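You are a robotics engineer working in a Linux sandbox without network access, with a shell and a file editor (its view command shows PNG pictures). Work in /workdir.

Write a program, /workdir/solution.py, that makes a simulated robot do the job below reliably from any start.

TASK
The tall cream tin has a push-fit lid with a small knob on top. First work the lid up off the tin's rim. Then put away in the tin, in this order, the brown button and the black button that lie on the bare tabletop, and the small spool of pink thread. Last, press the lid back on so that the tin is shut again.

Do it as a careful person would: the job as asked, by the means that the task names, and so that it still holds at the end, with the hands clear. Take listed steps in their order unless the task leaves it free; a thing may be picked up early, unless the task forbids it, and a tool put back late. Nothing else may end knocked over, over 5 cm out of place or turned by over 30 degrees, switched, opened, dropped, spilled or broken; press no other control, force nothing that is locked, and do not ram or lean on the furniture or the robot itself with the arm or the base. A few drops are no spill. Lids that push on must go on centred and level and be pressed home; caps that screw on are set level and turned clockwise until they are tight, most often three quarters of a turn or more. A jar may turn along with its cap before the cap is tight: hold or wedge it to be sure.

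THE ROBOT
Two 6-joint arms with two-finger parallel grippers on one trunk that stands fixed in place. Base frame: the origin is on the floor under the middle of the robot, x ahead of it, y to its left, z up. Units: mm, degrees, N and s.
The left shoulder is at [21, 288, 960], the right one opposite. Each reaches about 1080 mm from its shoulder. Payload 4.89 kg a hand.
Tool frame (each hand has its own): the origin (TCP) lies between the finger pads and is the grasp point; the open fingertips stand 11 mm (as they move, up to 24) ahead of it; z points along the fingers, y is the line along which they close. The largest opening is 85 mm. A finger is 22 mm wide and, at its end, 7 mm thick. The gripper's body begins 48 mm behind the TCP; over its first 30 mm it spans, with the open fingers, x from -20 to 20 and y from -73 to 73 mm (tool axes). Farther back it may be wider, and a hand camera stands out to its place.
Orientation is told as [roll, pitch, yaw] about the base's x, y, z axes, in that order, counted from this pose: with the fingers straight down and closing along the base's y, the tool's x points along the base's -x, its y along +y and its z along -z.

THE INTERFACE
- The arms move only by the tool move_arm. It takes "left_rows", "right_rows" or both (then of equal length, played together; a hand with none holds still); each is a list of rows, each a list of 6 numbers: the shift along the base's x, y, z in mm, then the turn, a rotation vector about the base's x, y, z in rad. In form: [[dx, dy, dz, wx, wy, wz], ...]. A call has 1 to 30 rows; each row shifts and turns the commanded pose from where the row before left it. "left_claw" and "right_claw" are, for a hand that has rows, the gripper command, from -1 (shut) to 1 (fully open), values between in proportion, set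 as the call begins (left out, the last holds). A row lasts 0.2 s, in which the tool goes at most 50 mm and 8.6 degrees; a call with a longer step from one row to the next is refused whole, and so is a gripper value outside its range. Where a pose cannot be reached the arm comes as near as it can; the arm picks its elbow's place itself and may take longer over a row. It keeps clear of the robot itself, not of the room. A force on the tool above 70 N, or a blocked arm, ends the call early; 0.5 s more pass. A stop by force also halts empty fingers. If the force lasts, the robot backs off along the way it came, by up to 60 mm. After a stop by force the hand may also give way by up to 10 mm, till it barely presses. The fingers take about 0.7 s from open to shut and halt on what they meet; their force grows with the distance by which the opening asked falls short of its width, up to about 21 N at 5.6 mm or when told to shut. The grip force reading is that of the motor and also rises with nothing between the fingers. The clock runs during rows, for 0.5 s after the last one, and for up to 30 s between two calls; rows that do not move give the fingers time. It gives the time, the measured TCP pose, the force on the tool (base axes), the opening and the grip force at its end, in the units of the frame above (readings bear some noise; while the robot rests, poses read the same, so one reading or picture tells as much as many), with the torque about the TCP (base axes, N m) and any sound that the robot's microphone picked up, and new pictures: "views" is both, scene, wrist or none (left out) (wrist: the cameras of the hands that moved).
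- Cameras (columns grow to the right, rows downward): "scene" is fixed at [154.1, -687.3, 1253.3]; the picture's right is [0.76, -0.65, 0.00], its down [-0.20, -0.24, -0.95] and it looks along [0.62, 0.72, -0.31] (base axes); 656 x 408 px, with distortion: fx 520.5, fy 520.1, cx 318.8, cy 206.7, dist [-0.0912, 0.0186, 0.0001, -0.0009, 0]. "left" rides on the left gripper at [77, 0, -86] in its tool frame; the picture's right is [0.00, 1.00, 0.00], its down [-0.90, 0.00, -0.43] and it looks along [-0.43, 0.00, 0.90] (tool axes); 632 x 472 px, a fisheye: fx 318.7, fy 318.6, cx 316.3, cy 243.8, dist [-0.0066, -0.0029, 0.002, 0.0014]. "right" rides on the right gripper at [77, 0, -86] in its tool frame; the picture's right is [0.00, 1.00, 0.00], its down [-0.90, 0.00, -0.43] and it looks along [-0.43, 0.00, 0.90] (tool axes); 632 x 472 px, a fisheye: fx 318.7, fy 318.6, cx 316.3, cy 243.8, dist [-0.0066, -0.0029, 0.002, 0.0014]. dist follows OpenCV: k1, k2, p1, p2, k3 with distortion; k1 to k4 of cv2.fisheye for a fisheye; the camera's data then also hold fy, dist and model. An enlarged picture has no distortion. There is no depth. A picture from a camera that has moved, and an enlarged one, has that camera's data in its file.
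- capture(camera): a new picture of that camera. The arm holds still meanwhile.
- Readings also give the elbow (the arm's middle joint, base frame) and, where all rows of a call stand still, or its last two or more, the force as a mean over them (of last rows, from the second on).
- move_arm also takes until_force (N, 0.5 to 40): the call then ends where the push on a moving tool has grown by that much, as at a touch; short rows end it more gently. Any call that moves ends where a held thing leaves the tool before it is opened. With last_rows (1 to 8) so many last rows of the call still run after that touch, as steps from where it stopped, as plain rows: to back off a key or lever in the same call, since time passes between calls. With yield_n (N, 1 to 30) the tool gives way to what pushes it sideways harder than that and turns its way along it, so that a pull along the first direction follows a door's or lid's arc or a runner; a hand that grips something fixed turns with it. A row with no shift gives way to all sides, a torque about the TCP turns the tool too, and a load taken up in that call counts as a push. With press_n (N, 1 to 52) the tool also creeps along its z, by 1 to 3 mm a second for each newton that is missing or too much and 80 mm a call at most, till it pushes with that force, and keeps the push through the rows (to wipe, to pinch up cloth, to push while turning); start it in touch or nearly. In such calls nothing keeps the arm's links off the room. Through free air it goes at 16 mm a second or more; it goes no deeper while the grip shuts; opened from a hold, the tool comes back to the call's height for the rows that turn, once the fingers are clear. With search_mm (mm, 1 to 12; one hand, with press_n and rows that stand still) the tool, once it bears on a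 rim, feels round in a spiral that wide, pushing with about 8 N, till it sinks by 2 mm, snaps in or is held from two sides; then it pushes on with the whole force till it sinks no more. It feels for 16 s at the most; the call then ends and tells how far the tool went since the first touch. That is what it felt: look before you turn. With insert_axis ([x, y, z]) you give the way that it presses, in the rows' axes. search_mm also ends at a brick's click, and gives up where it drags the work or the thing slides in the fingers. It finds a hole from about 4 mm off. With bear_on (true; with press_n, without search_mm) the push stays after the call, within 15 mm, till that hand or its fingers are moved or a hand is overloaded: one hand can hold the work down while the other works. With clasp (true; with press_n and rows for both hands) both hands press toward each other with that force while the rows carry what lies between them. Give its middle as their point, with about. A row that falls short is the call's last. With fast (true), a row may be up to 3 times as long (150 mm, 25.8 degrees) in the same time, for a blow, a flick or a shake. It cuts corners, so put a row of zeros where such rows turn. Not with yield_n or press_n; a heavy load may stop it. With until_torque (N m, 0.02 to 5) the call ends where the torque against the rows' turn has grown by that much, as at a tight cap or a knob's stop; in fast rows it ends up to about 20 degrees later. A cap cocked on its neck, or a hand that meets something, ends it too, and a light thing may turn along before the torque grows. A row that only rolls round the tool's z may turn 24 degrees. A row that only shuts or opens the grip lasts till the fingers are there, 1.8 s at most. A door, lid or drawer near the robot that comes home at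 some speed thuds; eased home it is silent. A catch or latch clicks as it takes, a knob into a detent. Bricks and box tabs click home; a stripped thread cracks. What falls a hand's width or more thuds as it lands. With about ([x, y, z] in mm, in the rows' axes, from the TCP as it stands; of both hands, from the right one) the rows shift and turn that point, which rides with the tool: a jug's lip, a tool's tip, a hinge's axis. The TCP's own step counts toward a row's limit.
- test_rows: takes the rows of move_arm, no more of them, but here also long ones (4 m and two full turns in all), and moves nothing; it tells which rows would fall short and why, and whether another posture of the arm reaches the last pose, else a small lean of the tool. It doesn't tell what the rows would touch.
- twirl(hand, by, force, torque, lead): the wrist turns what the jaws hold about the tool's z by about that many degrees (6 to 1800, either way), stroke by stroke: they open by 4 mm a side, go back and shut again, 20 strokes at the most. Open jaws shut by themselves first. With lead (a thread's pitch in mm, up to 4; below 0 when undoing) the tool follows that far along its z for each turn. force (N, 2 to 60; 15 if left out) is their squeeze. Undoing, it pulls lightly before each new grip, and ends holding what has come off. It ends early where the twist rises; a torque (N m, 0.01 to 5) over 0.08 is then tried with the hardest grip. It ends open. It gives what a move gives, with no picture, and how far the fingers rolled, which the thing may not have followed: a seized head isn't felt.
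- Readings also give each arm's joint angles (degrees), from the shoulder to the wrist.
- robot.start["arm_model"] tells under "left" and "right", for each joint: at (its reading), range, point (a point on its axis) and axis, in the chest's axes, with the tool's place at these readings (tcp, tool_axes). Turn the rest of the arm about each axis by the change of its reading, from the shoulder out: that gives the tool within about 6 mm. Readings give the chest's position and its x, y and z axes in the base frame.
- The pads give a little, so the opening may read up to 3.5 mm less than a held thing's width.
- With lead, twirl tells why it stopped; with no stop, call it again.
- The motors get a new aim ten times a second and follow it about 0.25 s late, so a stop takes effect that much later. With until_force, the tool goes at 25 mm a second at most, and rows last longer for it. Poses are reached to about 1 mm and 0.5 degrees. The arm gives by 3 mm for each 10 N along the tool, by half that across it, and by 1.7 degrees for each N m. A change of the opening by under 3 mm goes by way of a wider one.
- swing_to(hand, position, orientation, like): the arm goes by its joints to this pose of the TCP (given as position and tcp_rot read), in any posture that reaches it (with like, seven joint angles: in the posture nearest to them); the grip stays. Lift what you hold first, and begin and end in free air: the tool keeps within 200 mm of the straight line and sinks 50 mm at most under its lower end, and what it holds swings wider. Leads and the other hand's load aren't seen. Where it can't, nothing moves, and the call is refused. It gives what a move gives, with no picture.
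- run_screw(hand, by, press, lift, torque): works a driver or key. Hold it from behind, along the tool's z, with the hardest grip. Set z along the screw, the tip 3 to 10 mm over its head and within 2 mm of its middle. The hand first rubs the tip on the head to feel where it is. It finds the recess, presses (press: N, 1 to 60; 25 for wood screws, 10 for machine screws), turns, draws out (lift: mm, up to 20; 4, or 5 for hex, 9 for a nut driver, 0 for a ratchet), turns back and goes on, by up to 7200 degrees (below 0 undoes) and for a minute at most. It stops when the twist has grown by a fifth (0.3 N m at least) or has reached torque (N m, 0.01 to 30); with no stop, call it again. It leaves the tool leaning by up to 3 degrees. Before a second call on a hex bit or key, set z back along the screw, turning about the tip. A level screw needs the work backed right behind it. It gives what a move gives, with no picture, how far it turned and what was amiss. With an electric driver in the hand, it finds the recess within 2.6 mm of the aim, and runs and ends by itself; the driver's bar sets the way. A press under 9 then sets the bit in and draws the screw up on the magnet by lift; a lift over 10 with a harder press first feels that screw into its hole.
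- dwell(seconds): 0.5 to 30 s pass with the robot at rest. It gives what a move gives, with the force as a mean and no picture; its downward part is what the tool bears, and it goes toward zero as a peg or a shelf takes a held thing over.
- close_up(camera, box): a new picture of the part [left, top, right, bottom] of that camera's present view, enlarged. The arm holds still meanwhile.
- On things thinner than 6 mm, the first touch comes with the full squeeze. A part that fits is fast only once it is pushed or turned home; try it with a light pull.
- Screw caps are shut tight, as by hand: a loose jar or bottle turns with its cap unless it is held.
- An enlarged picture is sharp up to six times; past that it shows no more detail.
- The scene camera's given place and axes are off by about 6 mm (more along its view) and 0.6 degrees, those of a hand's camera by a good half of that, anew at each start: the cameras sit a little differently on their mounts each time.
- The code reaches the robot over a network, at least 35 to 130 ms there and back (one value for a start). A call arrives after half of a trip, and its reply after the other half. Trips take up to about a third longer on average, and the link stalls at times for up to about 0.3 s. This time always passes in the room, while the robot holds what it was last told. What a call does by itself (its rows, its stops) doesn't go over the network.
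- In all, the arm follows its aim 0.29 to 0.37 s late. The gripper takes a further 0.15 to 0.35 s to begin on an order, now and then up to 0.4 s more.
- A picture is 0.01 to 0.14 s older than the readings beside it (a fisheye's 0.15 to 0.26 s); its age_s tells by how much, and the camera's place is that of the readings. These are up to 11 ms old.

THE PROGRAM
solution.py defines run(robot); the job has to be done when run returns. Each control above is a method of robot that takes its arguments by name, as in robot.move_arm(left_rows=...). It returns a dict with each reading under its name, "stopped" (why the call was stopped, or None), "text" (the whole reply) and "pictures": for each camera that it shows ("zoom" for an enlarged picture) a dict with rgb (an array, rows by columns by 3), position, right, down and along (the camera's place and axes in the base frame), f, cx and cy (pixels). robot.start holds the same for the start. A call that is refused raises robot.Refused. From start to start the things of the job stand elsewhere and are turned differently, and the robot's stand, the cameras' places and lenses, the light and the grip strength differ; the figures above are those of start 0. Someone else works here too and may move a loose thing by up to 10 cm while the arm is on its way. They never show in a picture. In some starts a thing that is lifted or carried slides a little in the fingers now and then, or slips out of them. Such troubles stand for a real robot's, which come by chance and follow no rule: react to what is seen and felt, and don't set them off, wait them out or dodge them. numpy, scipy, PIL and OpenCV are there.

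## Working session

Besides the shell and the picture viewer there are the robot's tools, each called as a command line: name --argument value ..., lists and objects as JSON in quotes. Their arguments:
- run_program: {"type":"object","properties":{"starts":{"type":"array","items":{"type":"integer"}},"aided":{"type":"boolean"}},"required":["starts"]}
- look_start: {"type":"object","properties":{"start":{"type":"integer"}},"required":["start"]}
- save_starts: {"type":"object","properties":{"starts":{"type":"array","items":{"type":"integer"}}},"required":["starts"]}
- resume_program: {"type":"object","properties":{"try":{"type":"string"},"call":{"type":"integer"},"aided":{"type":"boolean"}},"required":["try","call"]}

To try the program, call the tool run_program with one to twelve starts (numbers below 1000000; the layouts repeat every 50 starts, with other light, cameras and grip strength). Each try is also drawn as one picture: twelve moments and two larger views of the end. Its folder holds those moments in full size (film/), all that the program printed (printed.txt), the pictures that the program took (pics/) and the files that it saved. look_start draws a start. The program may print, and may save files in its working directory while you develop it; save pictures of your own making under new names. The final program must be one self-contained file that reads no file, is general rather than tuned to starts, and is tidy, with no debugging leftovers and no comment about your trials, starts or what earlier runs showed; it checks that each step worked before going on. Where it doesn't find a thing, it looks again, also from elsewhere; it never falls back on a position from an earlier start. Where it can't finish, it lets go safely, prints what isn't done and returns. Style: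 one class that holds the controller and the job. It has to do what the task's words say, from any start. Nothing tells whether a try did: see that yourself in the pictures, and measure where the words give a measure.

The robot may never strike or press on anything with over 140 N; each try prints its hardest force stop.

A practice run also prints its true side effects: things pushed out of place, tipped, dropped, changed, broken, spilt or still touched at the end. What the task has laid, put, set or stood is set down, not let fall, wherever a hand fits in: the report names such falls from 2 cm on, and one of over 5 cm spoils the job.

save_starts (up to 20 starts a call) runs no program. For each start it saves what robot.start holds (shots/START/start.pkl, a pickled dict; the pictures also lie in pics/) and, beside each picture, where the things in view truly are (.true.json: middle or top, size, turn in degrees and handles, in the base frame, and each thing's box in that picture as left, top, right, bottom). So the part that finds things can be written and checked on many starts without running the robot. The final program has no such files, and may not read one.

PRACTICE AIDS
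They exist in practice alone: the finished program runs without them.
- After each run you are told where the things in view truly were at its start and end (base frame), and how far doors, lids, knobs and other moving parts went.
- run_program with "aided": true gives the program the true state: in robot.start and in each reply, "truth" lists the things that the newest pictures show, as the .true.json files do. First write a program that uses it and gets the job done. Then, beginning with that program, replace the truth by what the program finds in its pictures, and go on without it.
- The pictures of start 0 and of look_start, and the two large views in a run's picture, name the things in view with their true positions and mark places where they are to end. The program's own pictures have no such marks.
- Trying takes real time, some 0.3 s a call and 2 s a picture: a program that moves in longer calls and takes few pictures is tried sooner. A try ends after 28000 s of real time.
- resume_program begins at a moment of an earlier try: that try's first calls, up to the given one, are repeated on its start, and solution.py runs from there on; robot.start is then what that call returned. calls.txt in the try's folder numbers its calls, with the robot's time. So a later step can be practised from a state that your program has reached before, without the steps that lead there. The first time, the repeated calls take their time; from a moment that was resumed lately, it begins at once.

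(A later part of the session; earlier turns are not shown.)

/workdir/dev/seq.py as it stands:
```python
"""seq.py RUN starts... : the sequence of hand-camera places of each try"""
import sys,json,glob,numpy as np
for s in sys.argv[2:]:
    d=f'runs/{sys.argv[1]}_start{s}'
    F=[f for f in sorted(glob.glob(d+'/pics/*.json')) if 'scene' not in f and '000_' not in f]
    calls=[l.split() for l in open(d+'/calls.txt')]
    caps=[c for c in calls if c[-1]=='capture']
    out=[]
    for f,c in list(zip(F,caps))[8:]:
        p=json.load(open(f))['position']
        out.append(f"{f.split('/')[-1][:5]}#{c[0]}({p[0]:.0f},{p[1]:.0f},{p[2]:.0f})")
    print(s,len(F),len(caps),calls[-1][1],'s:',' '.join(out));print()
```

run_program --starts '[49]'

```text
start 49: the program ran to its end; ended at 334 s after 224 calls; force stops 0; side effects: none; picture: runs/030_start49/film.png
truly, at the start (base frame, mm): button tin middle [860.0, -113.0, 827.0], turned -5.0 degrees; button middle [900.0, 87.0, 762.0], turned -26.0 degrees; button middle [858.0, -224.0, 762.0], turned -13.0 degrees; thread spool middle [814.0, 54.0, 781.0], turned -23.0 degrees
truly, at the end (base frame, mm): button tin middle [860.0, -111.0, 827.0], turned -4.0 degrees; button middle [857.0, -110.0, 766.0], turned -12.0 degrees; button middle [829.0, -90.0, 766.0], turned -54.0 degrees; thread spool middle [863.0, -102.0, 778.0], turned 56.0 degrees
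truly, parts that move: presser lever turns from 0 (shut) to 70 (open) degrees: -0 at the start, -0 to -0 on the way, -0 at the end; zip tape turns from 0 (shut) to 100 (open) degrees: 0.3 at the start, 0.3 to 0.3 on the way, 0.3 at the end; zip tape turns from 0 (shut) to 100 (open) degrees: 0.3 at the start, 0.3 to 0.3 on the way, 0.3 at the end; zip tape turns from 0 (shut) to 100 (open) degrees: 0.2 at the start, 0.2 to 0.2 on the way, 0.2 at the end; zip tape turns from 0 (shut) to 100 (open) degrees: 0.1 at the start, 0.1 to 0.1 on the way, 0.1 at the end; zip tape turns from 0 (shut) to 100 (open) degrees: 0 at the start, 0 to 0 on the way, 0 at the end; zip tape turns from 0 (shut) to 100 (open) degrees: -0.1 at the start, -0.1 to -0.1 on the way, -0.1 at the end; zip tape turns from 0 (shut) to 100 (open) degrees: -0 at the start, -0 to -0 on the way, -0 at the end
Done: both buttons and the spool are in the tin, and its lid is pressed home.
```

run_program --starts '[123,178,215,246,299,331,384,407,462,540]'

```text
start 123: the program ran to its end; ended at 246 s after 163 calls; force stops 0; side effects: none; picture: runs/031_start123/film.png
truly, at the start (base frame, mm): button tin middle [836.0, -129.0, 827.0], turned 75.0 degrees; button middle [673.0, 20.0, 762.0], turned -160.0 degrees; button middle [668.0, -15.0, 762.0], turned 45.0 degrees; thread spool middle [866.0, 266.0, 781.0], turned -90.0 degrees
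truly, at the end (base frame, mm): button tin middle [837.0, -129.0, 827.0], turned 75.0 degrees; button middle [851.0, -106.0, 766.0], turned 129.0 degrees; button middle [837.0, -141.0, 766.0], turned 94.0 degrees; thread spool middle [822.0, -147.0, 778.0], turned 36.0 degrees
truly, parts that move: zip tape turns from 0 (shut) to 100 (open) degrees: 0.3 at the start, 0.3 to 0.3 on the way, 0.3 at the end; zip tape turns from 0 (shut) to 100 (open) degrees: 0.2 at the start, 0.2 to 0.2 on the way, 0.2 at the end; presser lever turns from 0 (shut) to 70 (open) degrees: -0 at the start, -0 to -0 on the way, -0 at the end; thread tension nut turns from -150 (shut) to 150 (open) degrees: 0 at the start, 0 to 0 on the way, 0 at the end; bobbin cover slides from 0 (shut) to 68 (open) mm: 0 at the start, 0 to 0 on the way, 0 at the end; needle bar slides from 0 (shut) to 23 (open) mm: 0 at the start, 0 to 0 on the way, 0 at the end; presser bar slides from 0 (shut) to 12 (open) mm: -0 at the start, -0 to -0 on the way, -0 at the end; sprung presser shoe slides from 0 (shut) to 6 (open) mm: -0 at the start, -0 to -0 on the way, -0 at the end
Done: both buttons and the spool are in the tin, and its lid is pressed home.

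start 178: the program ran to its end; ended at 265 s after 176 calls; force stops 0; side effects: none; picture: runs/031_start178/film.png
truly, at the start (base frame, mm): button tin middle [821.0, -4.0, 827.0], turned -2.0 degrees; button middle [829.0, 213.0, 762.0], turned -44.0 degrees; button middle [684.0, -106.0, 762.0], turned -27.0 degrees; thread spool middle [780.0, 123.0, 781.0], turned -59.0 degrees; lid middle [821.0, -4.0, 903.0], turned -2.0 degrees
truly, at the end (base frame, mm): button tin middle [821.0, -5.0, 827.0], turned -1.0 degrees
truly, parts that move: presser lever turns from 0 (shut) to 70 (open) degrees: -0 at the start, -0 to -0 on the way, -0 at the end; thread tension nut turns from -150 (shut) to 150 (open) degrees: 0 at the start, 0 to 0 on the way, 0 at the end; bobbin cover slides from 0 (shut) to 68 (open) mm: 0 at the start, 0 to 0 on the way, 0 at the end; zip tape turns from 0 (shut) to 100 (open) degrees: 0.3 at the start, 0.3 to 0.3 on the way, 0.3 at the end; zip tape turns from 0 (shut) to 100 (open) degrees: 0.3 at the start, 0.3 to 0.3 on the way, 0.3 at the end; zip tape turns from 0 (shut) to 100 (open) degrees: 0 at the start, 0 to 0 on the way, 0 at the end; zip tape turns from 0 (shut) to 100 (open) degrees: 0.1 at the start, 0.1 to 0.1 on the way, 0.1 at the end; zip tape turns from 0 (shut) to 100 (open) degrees: 0.2 at the start, 0.2 to 0.2 on the way, 0.2 at the end
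Done: both buttons and the spool are in the tin, and its lid is pressed home.

start 215: the program ran to its end; ended at 243 s after 170 calls; force stops 0; side effects: none; picture: runs/031_start215/film.png
truly, at the start (base frame, mm): button tin middle [752.0, -124.0, 827.0], turned 123.0 degrees; button middle [859.0, -48.0, 762.0], turned -164.0 degrees; button middle [862.0, 299.0, 762.0], turned 16.0 degrees; thread spool middle [859.0, 34.0, 781.0], turned -152.0 degrees; lid middle [752.0, -124.0, 903.0], turned 123.0 degrees
truly, at the end (base frame, mm): button tin middle [751.0, -123.0, 827.0], turned 123.0 degrees; button middle [780.0, -97.0, 766.0], turned -131.0 degrees; button middle [757.0, -106.0, 766.0], turned 6.0 degrees; thread spool middle [747.0, -131.0, 785.0], turned -173.0 degrees
truly, parts that move: presser lever turns from 0 (shut) to 70 (open) degrees: -0 at the start, -0 to -0 on the way, -0 at the end; bobbin cover slides from 0 (shut) to 68 (open) mm: 0 at the start, 0 to 0 on the way, 0 at the end; thread tension nut turns from -150 (shut) to 150 (open) degrees: 0 at the start, 0 to 0 on the way, 0 at the end; zip tape turns from 0 (shut) to 100 (open) degrees: 0.3 at the start, -0 to 0.3 on the way, 0.3 at the end; needle bar slides from 0 (shut) to 23 (open) mm: 0 at the start, 0 to 0 on the way, 0 at the end; presser bar slides from 0 (shut) to 12 (open) mm: -0 at the start, -0 to -0 on the way, -0 at the end; sprung presser shoe slides from 0 (shut) to 6 (open) mm: -0 at the start, -0 to -0 on the way, -0 at the end; roller foot turns from 0 (shut) to 360 (open) degrees: 0 at the start, 0 to 0 on the way, 0 at the end
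Done: both buttons and the spool are in the tin, and its lid is pressed home.

start 246: the program ran to its end; ended at 260 s after 166 calls; force stops 0; side effects: none; picture: runs/031_start246/film.png
truly, at the start (base frame, mm): button tin middle [746.0, -82.0, 827.0], turned -100.0 degrees; button middle [848.0, -85.0, 762.0], turned 111.0 degrees; button middle [925.0, 276.0, 762.0], turned 45.0 degrees; thread spool middle [911.0, 241.0, 781.0], turned -163.0 degrees; lid middle [746.0, -82.0, 903.0], turned -100.0 degrees
truly, at the end (base frame, mm): button tin middle [746.0, -82.0, 827.0], turned -100.0 degrees
truly, parts that move: presser lever turns from 0 (shut) to 70 (open) degrees: -0 at the start, -0 to -0 on the way, -0 at the end; thread tension nut turns from -150 (shut) to 150 (open) degrees: 0 at the start, 0 to 0 on the way, 0 at the end; zip tape turns from 0 (shut) to 100 (open) degrees: 0.3 at the start, -0 to 0.3 on the way, 0.3 at the end; zip tape turns from 0 (shut) to 100 (open) degrees: 0.3 at the start, 0.3 to 0.3 on the way, 0.3 at the end; zip tape turns from 0 (shut) to 100 (open) degrees: 0.2 at the start, 0.2 to 0.2 on the way, 0.2 at the end; lower zip slider slides from 0 (shut) to 344 (open) mm: -0 at the start, -0 to -0 on the way, -0 at the end; zip tape turns from 0 (shut) to 100 (open) degrees: -0 at the start, -0 to -0 on the way, -0 at the end; zip tape turns from 0 (shut) to 100 (open) degrees: -0.1 at the start, -0.1 to -0.1 on the way, -0.1 at the end
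Done: both buttons and the spool are in the tin, and its lid is pressed home.

start 299: the program ran to its end; ended at 284 s after 193 calls; force stops 0; side effects: none; picture: runs/031_start299/film.png
truly, at the start (base frame, mm): button tin middle [860.0, -113.0, 827.0], turned -5.0 degrees; button middle [900.0, 87.0, 762.0], turned -26.0 degrees; button middle [858.0, -224.0, 762.0], turned -13.0 degrees; thread spool middle [814.0, 54.0, 781.0], turned -23.0 degrees; lid middle [860.0, -113.0, 903.0], turned -5.0 degrees
truly, at the end (base frame, mm): button tin middle [860.0, -113.0, 827.0], turned -5.0 degrees; button middle [848.0, -105.0, 766.0], turned 96.0 degrees; button middle [823.0, -107.0, 766.0], turned -164.0 degrees; thread spool middle [837.0, -121.0, 780.0], turned 74.0 degrees
truly, parts that move: presser lever turns from 0 (shut) to 70 (open) degrees: -0 at the start, -0 to -0 on the way, -0 at the end; zip tape turns from 0 (shut) to 100 (open) degrees: 0.3 at the start, 0.3 to 0.3 on the way, 0.3 at the end; zip tape turns from 0 (shut) to 100 (open) degrees: 0.3 at the start, 0.3 to 0.3 on the way, 0.3 at the end; zip tape turns from 0 (shut) to 100 (open) degrees: 0.2 at the start, 0.2 to 0.2 on the way, 0.2 at the end; zip tape turns from 0 (shut) to 100 (open) degrees: 0.1 at the start, 0.1 to 0.1 on the way, 0.1 at the end; zip tape turns from 0 (shut) to 100 (open) degrees: 0 at the start, 0 to 0 on the way, 0 at the end; zip tape turns from 0 (shut) to 100 (open) degrees: -0.1 at the start, -0.1 to -0.1 on the way, -0.1 at the end; zip tape turns from 0 (shut) to 100 (open) degrees: -0 at the start, -0 to -0 on the way, -0 at the end
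Done: both buttons and the spool are in the tin, and its lid is pressed home.

start 331: the program ran to its end; ended at 272 s after 180 calls; force stops 0; side effects: none; picture: runs/031_start331/film.png
truly, at the start (base frame, mm): button tin middle [803.0, -376.0, 827.0], turned 56.0 degrees; button middle [706.0, -139.0, 762.0], turned 113.0 degrees; button middle [910.0, -92.0, 762.0], turned -6.0 degrees; thread spool middle [767.0, 253.0, 781.0], turned -45.0 degrees; lid middle [803.0, -376.0, 903.0], turned 56.0 degrees
truly, at the end (base frame, mm): button tin middle [802.0, -375.0, 827.0], turned 55.0 degrees; thread spool middle [796.0, -354.0, 778.0], turned 41.0 degrees; lid middle [802.0, -375.0, 903.0], turned 56.0 degrees
truly, parts that move: presser lever turns from 0 (shut) to 70 (open) degrees: -0 at the start, -0 to -0 on the way, -0 at the end; zip tape turns from 0 (shut) to 100 (open) degrees: 0.3 at the start, 0.3 to 0.3 on the way, 0.3 at the end; thread tension nut turns from -150 (shut) to 150 (open) degrees: 0 at the start, 0 to 0 on the way, 0 at the end; bobbin cover slides from 0 (shut) to 68 (open) mm: 0 at the start, 0 to 0 on the way, 0 at the end; needle bar slides from 0 (shut) to 23 (open) mm: 0 at the start, 0 to 0 on the way, 0 at the end; presser bar slides from 0 (shut) to 12 (open) mm: -0 at the start, -0 to -0 on the way, -0 at the end; sprung presser shoe slides from 0 (shut) to 6 (open) mm: -0 at the start, -0 to -0 on the way, -0 at the end; roller foot turns from 0 (shut) to 360 (open) degrees: 0 at the start, 0 to 0 on the way, 0 at the end
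Done: both buttons and the spool are in the tin, and its lid is pressed home.

start 384: the program ran to its end; ended at 232 s after 163 calls; force stops 0; side effects: none; picture: runs/031_start384/film.png
truly, at the start (base frame, mm): button tin middle [911.0, -301.0, 827.0], turned 78.0 degrees; button middle [729.0, -128.0, 762.0], turned 63.0 degrees; button middle [924.0, -189.0, 762.0], turned -77.0 degrees; thread spool middle [899.0, -42.0, 781.0], turned 86.0 degrees; lid middle [911.0, -301.0, 903.0], turned 78.0 degrees
truly, at the end (base frame, mm): button tin middle [911.0, -301.0, 827.0], turned 78.0 degrees; button middle [940.0, -298.0, 766.0], turned 44.0 degrees; button middle [913.0, -322.0, 775.0], turned -3.0 degrees; thread spool middle [886.0, -302.0, 785.0], turned 115.0 degrees
truly, parts that move: presser lever turns from 0 (shut) to 70 (open) degrees: -0 at the start, -0 to -0 on the way, -0 at the end; zip tape turns from 0 (shut) to 100 (open) degrees: 0.3 at the start, 0.3 to 0.3 on the way, 0.3 at the end; zip tape turns from 0 (shut) to 100 (open) degrees: 0.3 at the start, 0.3 to 0.3 on the way, 0.3 at the end; zip tape turns from 0 (shut) to 100 (open) degrees: 0 at the start, 0 to 0 on the way, 0 at the end; zip tape turns from 0 (shut) to 100 (open) degrees: 0.1 at the start, 0.1 to 0.1 on the way, 0.1 at the end; zip tape turns from 0 (shut) to 100 (open) degrees: -0.1 at the start, -0.1 to -0.1 on the way, -0.1 at the end; thread tension nut turns from -150 (shut) to 150 (open) degrees: 0 at the start, 0 to 0 on the way, 0 at the end; bobbin cover slides from 0 (shut) to 68 (open) mm: 0 at the start, 0 to 0 on the way, 0 at the end
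Done: both buttons and the spool are in the tin, and its lid is pressed home.

start 407: the program ran to its end; ended at 256 s after 168 calls; force stops 0; side effects: none; picture: runs/031_start407/film.png
truly, at the start (base frame, mm): button tin middle [748.0, -254.0, 827.0], turned -62.0 degrees; button middle [880.0, -130.0, 762.0], turned -105.0 degrees; button middle [697.0, 9.0, 762.0], turned 121.0 degrees; thread spool middle [656.0, 320.0, 781.0], turned 67.0 degrees; lid middle [748.0, -254.0, 903.0], turned -62.0 degrees
truly, at the end (base frame, mm): button tin middle [749.0, -254.0, 827.0], turned -62.0 degrees; button middle [759.0, -228.0, 766.0], turned 32.0 degrees; button middle [766.0, -272.0, 766.0], turned 113.0 degrees; thread spool middle [742.0, -232.0, 778.0], turned 177.0 degrees; lid middle [749.0, -254.0, 903.0], turned -60.0 degrees
truly, parts that move: presser lever turns from 0 (shut) to 70 (open) degrees: -0 at the start, -0 to -0 on the way, -0 at the end; zip tape turns from 0 (shut) to 100 (open) degrees: 0.3 at the start, 0.3 to 0.3 on the way, 0.3 at the end; zip tape turns from 0 (shut) to 100 (open) degrees: 0.3 at the start, 0.3 to 0.3 on the way, 0.3 at the end; zip tape turns from 0 (shut) to 100 (open) degrees: 0.2 at the start, 0.2 to 0.2 on the way, 0.2 at the end; zip tape turns from 0 (shut) to 100 (open) degrees: 0.1 at the start, 0.1 to 0.1 on the way, 0.1 at the end; zip tape turns from 0 (shut) to 100 (open) degrees: 0 at the start, 0 to 0 on the way, 0 at the end; zip tape turns from 0 (shut) to 100 (open) degrees: -0 at the start, -0 to -0 on the way, -0 at the end; bobbin cover slides from 0 (shut) to 68 (open) mm: 0 at the start, 0 to 0 on the way, 0 at the end
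Done: both buttons and the spool are in the tin, and its lid is pressed home.

start 462: the program ran to its end; ended at 391 s after 255 calls; force stops 0; side effects: none; picture: runs/031_start462/film.png
truly, at the start (base frame, mm): button tin middle [897.0, -79.0, 827.0], turned 112.0 degrees; button middle [860.0, 166.0, 762.0], turned 35.0 degrees; button middle [927.0, 343.0, 762.0], turned 28.0 degrees; thread spool middle [781.0, 423.0, 781.0], turned -69.0 degrees; lid middle [897.0, -79.0, 903.0], turned 112.0 degrees
truly, at the end (base frame, mm): button tin middle [898.0, -79.0, 827.0], turned 112.0 degrees; thread spool middle [899.0, -60.0, 778.0], turned -49.0 degrees
truly, parts that move: presser lever turns from 0 (shut) to 70 (open) degrees: -0 at the start, -0 to -0 on the way, -0 at the end; thread tension nut turns from -150 (shut) to 150 (open) degrees: 0 at the start, 0 to 0 on the way, 0 at the end; bobbin cover slides from 0 (shut) to 68 (open) mm: 0 at the start, 0 to 0 on the way, 0 at the end; zip tape turns from 0 (shut) to 100 (open) degrees: 0.3 at the start, 0.3 to 0.3 on the way, 0.3 at the end; zip tape turns from 0 (shut) to 100 (open) degrees: 0.3 at the start, 0.3 to 0.3 on the way, 0.3 at the end; zip tape turns from 0 (shut) to 100 (open) degrees: 0 at the start, 0 to 0 on the way, 0 at the end; zip tape turns from 0 (shut) to 100 (open) degrees: 0.1 at the start, 0.1 to 0.1 on the way, 0.1 at the end; zip tape turns from 0 (shut) to 100 (open) degrees: 0.2 at the start, 0.2 to 0.2 on the way, 0.2 at the end
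Done: both buttons and the spool are in the tin, and its lid is pressed home.

start 540: the program ran to its end; ended at 294 s after 205 calls; force stops 0; side effects: none; picture: runs/031_start540/film.png
truly, at the start (base frame, mm): button tin middle [860.0, -172.0, 827.0], turned 37.0 degrees; button middle [945.0, 226.0, 762.0], turned 81.0 degrees; button middle [776.0, -32.0, 762.0], turned -43.0 degrees; thread spool middle [887.0, 83.0, 781.0], turned -174.0 degrees; lid middle [860.0, -172.0, 903.0], turned 37.0 degrees
truly, at the end (base frame, mm): button tin middle [862.0, -176.0, 827.0], turned 36.0 degrees; thread spool middle [849.0, -173.0, 778.0], turned -126.0 degrees
truly, parts that move: presser lever turns from 0 (shut) to 70 (open) degrees: -0 at the start, -0 to -0 on the way, -0 at the end; thread tension nut turns from -150 (shut) to 150 (open) degrees: 0 at the start, 0 to 0 on the way, 0 at the end; zip tape turns from 0 (shut) to 100 (open) degrees: 0.3 at the start, 0.3 to 0.3 on the way, 0.3 at the end; zip tape turns from 0 (shut) to 100 (open) degrees: 0 at the start, 0 to 0 on the way, 0 at the end; zip tape turns from 0 (shut) to 100 (open) degrees: 0.1 at the start, 0.1 to 0.1 on the way, 0.1 at the end; zip tape turns from 0 (shut) to 100 (open) degrees: 0.2 at the start, 0.2 to 0.2 on the way, 0.2 at the end; zip tape turns from 0 (shut) to 100 (open) degrees: -0 at the start, -0 to -0 on the way, -0 at the end; bobbin cover slides from 0 (shut) to 68 (open) mm: 0 at the start, 0 to 0 on the way, 0 at the end
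Done: both buttons and the spool are in the tin, and its lid is pressed home.
```

```bash
cd /workdir && cmp solution.py dev/sol.py && cmp solution.py runs/031_start540/solution.py && python3 dev/seq.py 030 49 && python3 dev/seq.py 031 123 178 215 246 299 331 384 407 462 540 && python3 dev/check.py 031 123:836,-129 178:821,-4 215:752,-124 246:746,-82 299:860,-113 && cp view/a.jpg view/check031a.jpg && python3 dev/check.py 031 331:803,-376 384:905,-301 407:748,-254 462:897,-79 540:860,-172 && cp view/a.jpg view/check031b.jpg && python3 dev/check.py 030 49:860,-113 && python3 -c "
import cv2,numpy as np
cv2.imwrite('view/check031b.jpg',np.vstack([cv2.imread('view/check031b.jpg'),cv2.imread('view/a.jpg')]))"
```

```text
49 39 39 334.0 s: 035_r#29(787,-141,1080) 039_r#33(786,-142,1065) 058_r#47(858,-114,1051) 064_l#52(818,119,1051) 069_l#56(827,113,917) 083_l#67(836,-105,1048) 088_l#71(869,137,1085) 092_l#74(814,16,1083) 095_l#77(811,100,1051) 100_l#81(822,95,916) 104_l#85(849,131,1041) 109_l#89(856,128,907) 121_l#99(781,-63,1004) 131_l#108(836,-100,1052) 138_r#113(795,-284,1056) 142_r#117(810,-290,913) 153_r#127(787,-142,1034) 164_r#136(861,-111,1052) 170_l#141(740,89,1062) 174_l#145(745,86,938) 186_l#156(837,-101,1049) 191_l#160(832,121,1090) 194_l#163(776,2,1091) 197_l#166(859,103,1059) 202_l#170(863,102,918) 213_l#180(781,-64,1016) 223_l#189(836,-100,1050) 229_r#194(822,-512,1063) 233_r#198(823,-512,944) 242_r#206(808,-252,1052) 255_r#219(786,-141,1049)

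123 27 27 245.7 s: 035_r#29(766,-158,1081) 039_r#33(764,-156,1066) 059_r#48(834,-129,1049) 064_r#52(643,-54,1064) 069_r#56(644,-49,919) 082_r#67(766,-157,1034) 094_r#76(837,-130,1052) 100_l#81(604,28,1060) 104_l#85(610,29,918) 117_l#96(763,-79,999) 128_l#105(818,-122,1050) 132_l#109(792,280,1061) 137_l#113(790,281,940) 148_l#123(762,-79,1024) 160_l#133(816,-120,1052) 166_r#138(765,-314,1060) 170_r#142(773,-315,945) 178_r#149(788,-264,1053) 188_r#158(766,-156,1049)

178 31 31 265.2 s: 036_l#30(748,34,1079) 041_l#34(752,34,1066) 060_l#48(819,-4,1052) 064_l#52(753,230,1063) 069_l#56(755,233,916) 081_l#66(752,31,1035) 093_l#75(819,-6,1050) 098_l#79(622,-57,1064) 102_l#83(622,-57,917) 114_l#93(753,33,1035) 125_l#102(820,-5,1052) 129_l#106(707,152,1062) 134_l#110(708,152,939) 144_l#119(752,31,1054) 155_l#128(819,-5,1052) 159_l#132(669,371,1063) 163_l#136(668,370,944) 175_l#146(820,230,1092) 178_l#149(778,104,1093) 182_l#152(730,240,1062) 186_l#156(730,242,946) 194_l#163(789,137,1053) 202_l#171(752,33,1054)

215 29 29 242.7 s: 035_r#29(681,-154,1080) 039_r#33(683,-154,1065) 057_r#47(753,-125,1051) 062_r#51(782,-30,1059) 067_r#55(785,-29,916) 079_r#65(681,-154,1033) 091_r#74(753,-124,1051) 097_l#79(785,308,1063) 101_l#83(784,308,916) 106_l#87(784,308,1063) 111_l#91(876,307,917) 123_l#101(691,-75,1036) 133_l#110(752,-126,1052) 138_l#114(787,68,1058) 142_l#118(790,68,938) 153_l#127(688,-80,1050) 163_l#136(752,-125,1052) 169_r#141(719,-349,1062) 173_r#145(716,-348,944) 181_r#152(706,-261,1052) 195_r#165(681,-152,1050)

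246 29 29 259.9 s: 037_l#30(682,-35,1080) 041_l#34(684,-36,1067) 059_l#48(745,-82,1051) 066_r#53(926,-113,1053) 071_r#57(931,-110,907) 083_r#67(676,-114,1035) 095_r#76(743,-80,1052) 101_l#81(895,204,1061) 105_l#85(900,202,917) 110_l#89(846,289,1060) 115_l#93(847,290,916) 127_l#103(684,-35,1034) 137_l#112(745,-82,1051) 142_l#116(785,277,1061) 146_l#120(786,280,938) 156_l#129(683,-35,1052) 167_l#138(745,-83,1050) 171_l#142(722,123,1061) 175_l#146(722,125,946) 183_l#153(732,65,1053) 192_l#161(683,-36,1050)

299 33 33 284.1 s: 035_r#29(786,-138,1081) 039_r#33(788,-139,1065) 058_r#47(862,-111,1051) 064_l#52(818,121,1053) 069_l#56(829,114,917) 081_l#66(783,-61,996) 092_l#75(840,-99,1050) 098_r#80(795,-284,1056) 103_r#84(811,-289,911) 116_r#95(787,-135,1033) 128_r#105(859,-111,1050) 134_l#110(744,89,1063) 138_l#114(748,89,937) 143_l#118(825,68,1041) 147_l#122(828,67,928) 157_l#131(783,-61,1019) 168_l#140(837,-101,1050) 173_r#145(824,-511,1063) 178_r#149(825,-509,944) 189_r#159(833,-200,1093) 192_r#162(859,-334,1092) 196_r#165(804,-342,1062) 200_r#169(807,-342,945) 209_r#177(811,-247,1053) 221_r#188(788,-141,1050)

331 29 29 271.6 s: 035_r#29(728,-376,1080) 039_r#33(726,-381,1066) 059_r#48(804,-375,1052) 064_r#52(635,-174,1064) 069_r#56(635,-168,916) 081_r#66(726,-382,1032) 094_r#76(805,-374,1049) 099_r#80(826,-126,1050) 103_r#84(838,-122,914) 117_r#95(731,-380,1033) 129_r#105(804,-376,1049) 135_l#110(692,273,1060) 139_l#114(694,269,938) 156_r#128(731,22,1057) 160_r#132(730,26,938) 171_r#142(730,-377,1050) 181_r#151(804,-375,1052) 186_r#155(828,-511,1062) 190_r#159(825,-514,944) 198_r#166(715,-490,1052) 208_r#175(727,-381,1050)

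384 29 29 231.4 s: 035_r#29(834,-313,1079) 039_r#33(836,-312,1066) 057_r#47(911,-300,1051) 062_r#51(657,-161,1062) 067_r#55(659,-160,916) 080_r#66(835,-310,1033) 092_r#75(912,-302,1050) 096_r#79(909,-110,1057) 101_r#83(890,-116,916) 113_r#93(835,-312,1034) 124_r#102(913,-300,1050) 128_r#106(843,-113,1092) 132_r#109(899,-499,1091) 135_r#112(816,-78,1046) 140_r#116(824,-76,933) 150_r#125(836,-310,1051) 160_r#134(913,-302,1050) 165_r#138(780,-477,1062) 169_r#142(778,-480,945) 177_r#149(833,-425,1052) 187_r#158(835,-312,1050)

407 29 29 256.3 s: 035_r#29(674,-270,1080) 039_r#33(675,-271,1067) 057_r#47(750,-253,1051) 062_r#51(809,-158,1061) 067_r#55(810,-156,918) 072_r#59(901,-147,1064) 077_r#63(890,-136,914) 089_r#73(673,-271,1031) 101_r#82(749,-253,1051) 107_l#87(631,50,1063) 111_l#91(633,54,917) 123_l#101(684,-190,994) 134_l#110(730,-238,1050) 138_l#114(579,336,1063) 143_l#118(580,335,938) 153_l#127(675,-184,1021) 164_l#136(729,-238,1048) 169_r#141(719,-421,1062) 174_r#145(717,-425,944) 181_r#152(681,-382,1052) 193_r#163(675,-272,1051)

462 40 40 390.5 s: 035_r#29(811,-116,1070) 039_r#33(814,-114,1057) 057_r#47(893,-85,1050) 064_l#52(784,187,1060) 068_l#56(788,191,918) 086_r#70(730,22,1057) 091_r#74(727,21,919) 104_r#85(823,-111,1024) 115_r#94(891,-78,1048) 121_l#99(851,349,1063) 126_l#103(849,349,914) 139_l#114(789,147,1092) 142_l#117(732,26,1094) 147_r#121(766,115,1018) 152_r#125(764,115,883) 166_r#138(892,-85,1053) 172_l#143(849,124,1086) 175_l#146(794,-0,1089) 180_r#150(774,24,1041) 184_r#154(782,28,908) 195_r#164(826,-112,1024) 206_r#173(890,-81,1049) 211_l#178(703,423,1061) 215_l#182(704,421,937) 230_r#195(729,24,1060) 234_r#199(731,27,938) 245_r#209(825,-113,1039) 255_r#218(891,-84,1053) 259_r#222(806,-274,1053) 264_r#226(799,-277,935) 273_r#235(840,-224,1044) 289_r#250(815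,-114,1040)

540 31 31 293.9 s: 035_r#29(785,-195,1083) 039_r#33(786,-198,1065) 057_r#47(862,-172,1054) 064_l#52(861,242,1048) 070_l#57(869,244,918) 089_r#72(771,-46,1056) 094_r#76(771,-44,916) 106_r#86(788,-200,1036) 117_r#95(860,-175,1050) 122_r#99(708,-70,1061) 126_r#103(710,-72,916) 139_r#114(787,-199,1036) 149_r#123(862,-171,1049) 155_l#128(810,111,1056) 159_l#132(814,111,937) 177_r#147(768,-46,1058) 181_r#151(775,-43,936) 191_r#160(790,-203,1050) 201_r#169(862,-176,1052) 206_r#173(839,-349,1061) 210_r#177(836,-348,945) 219_r#185(801,-312,1055) 235_r#200(788,-200,1050)
```

View /workdir/view/check031a.jpg

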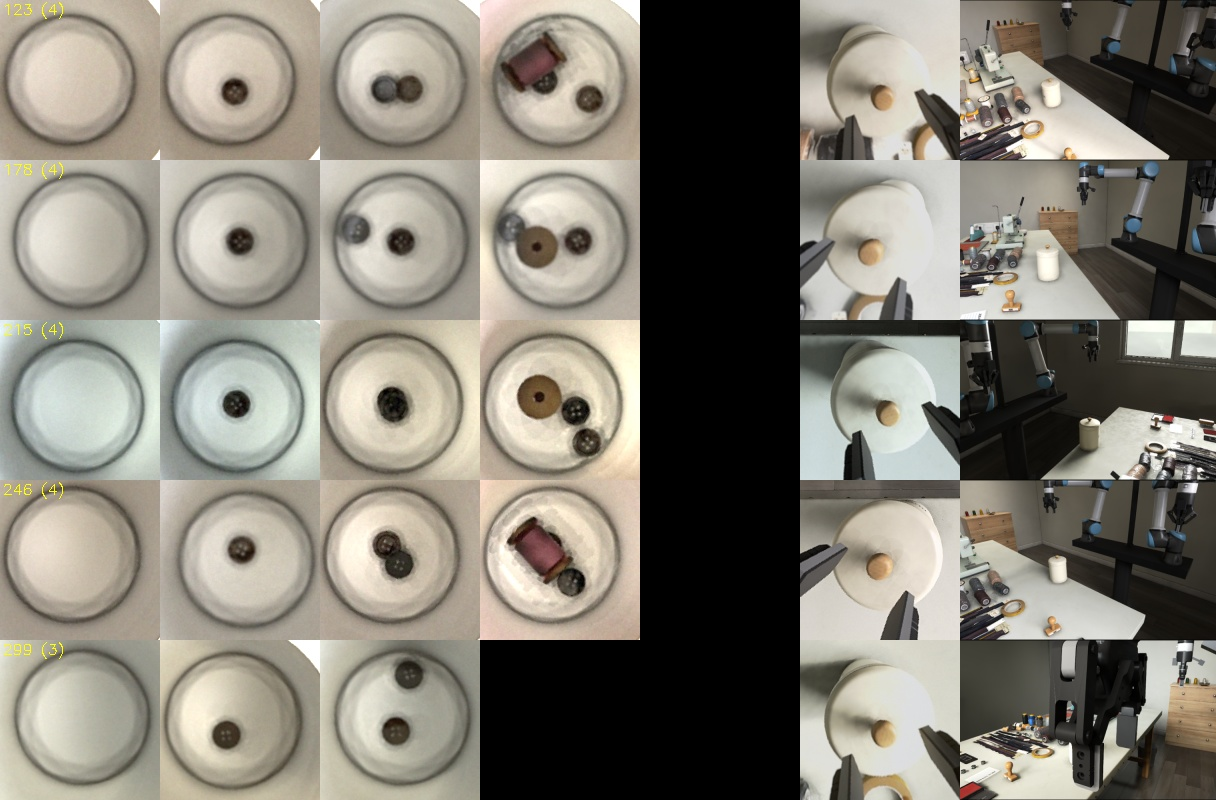

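View /workdir/view/check031b.jpg

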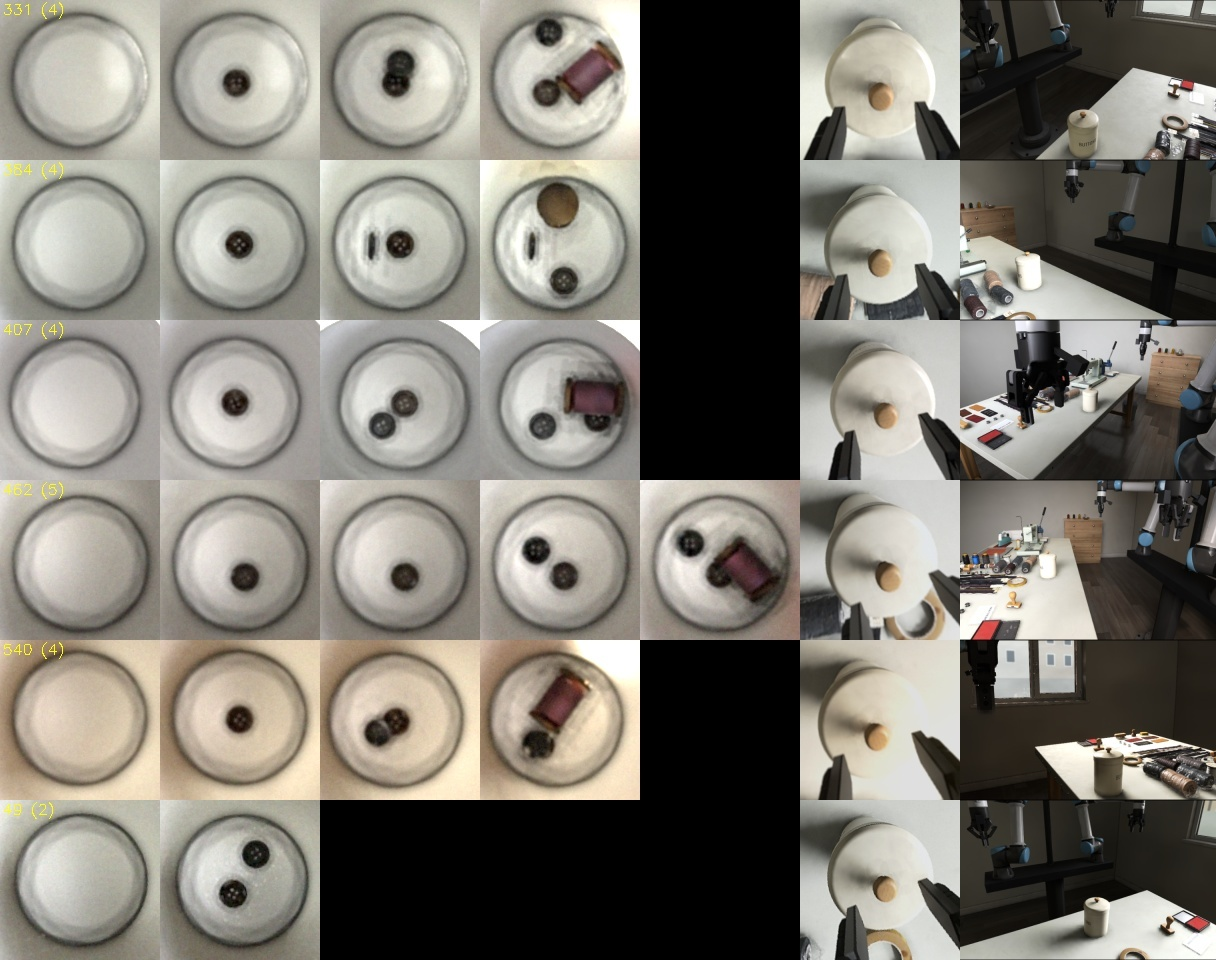

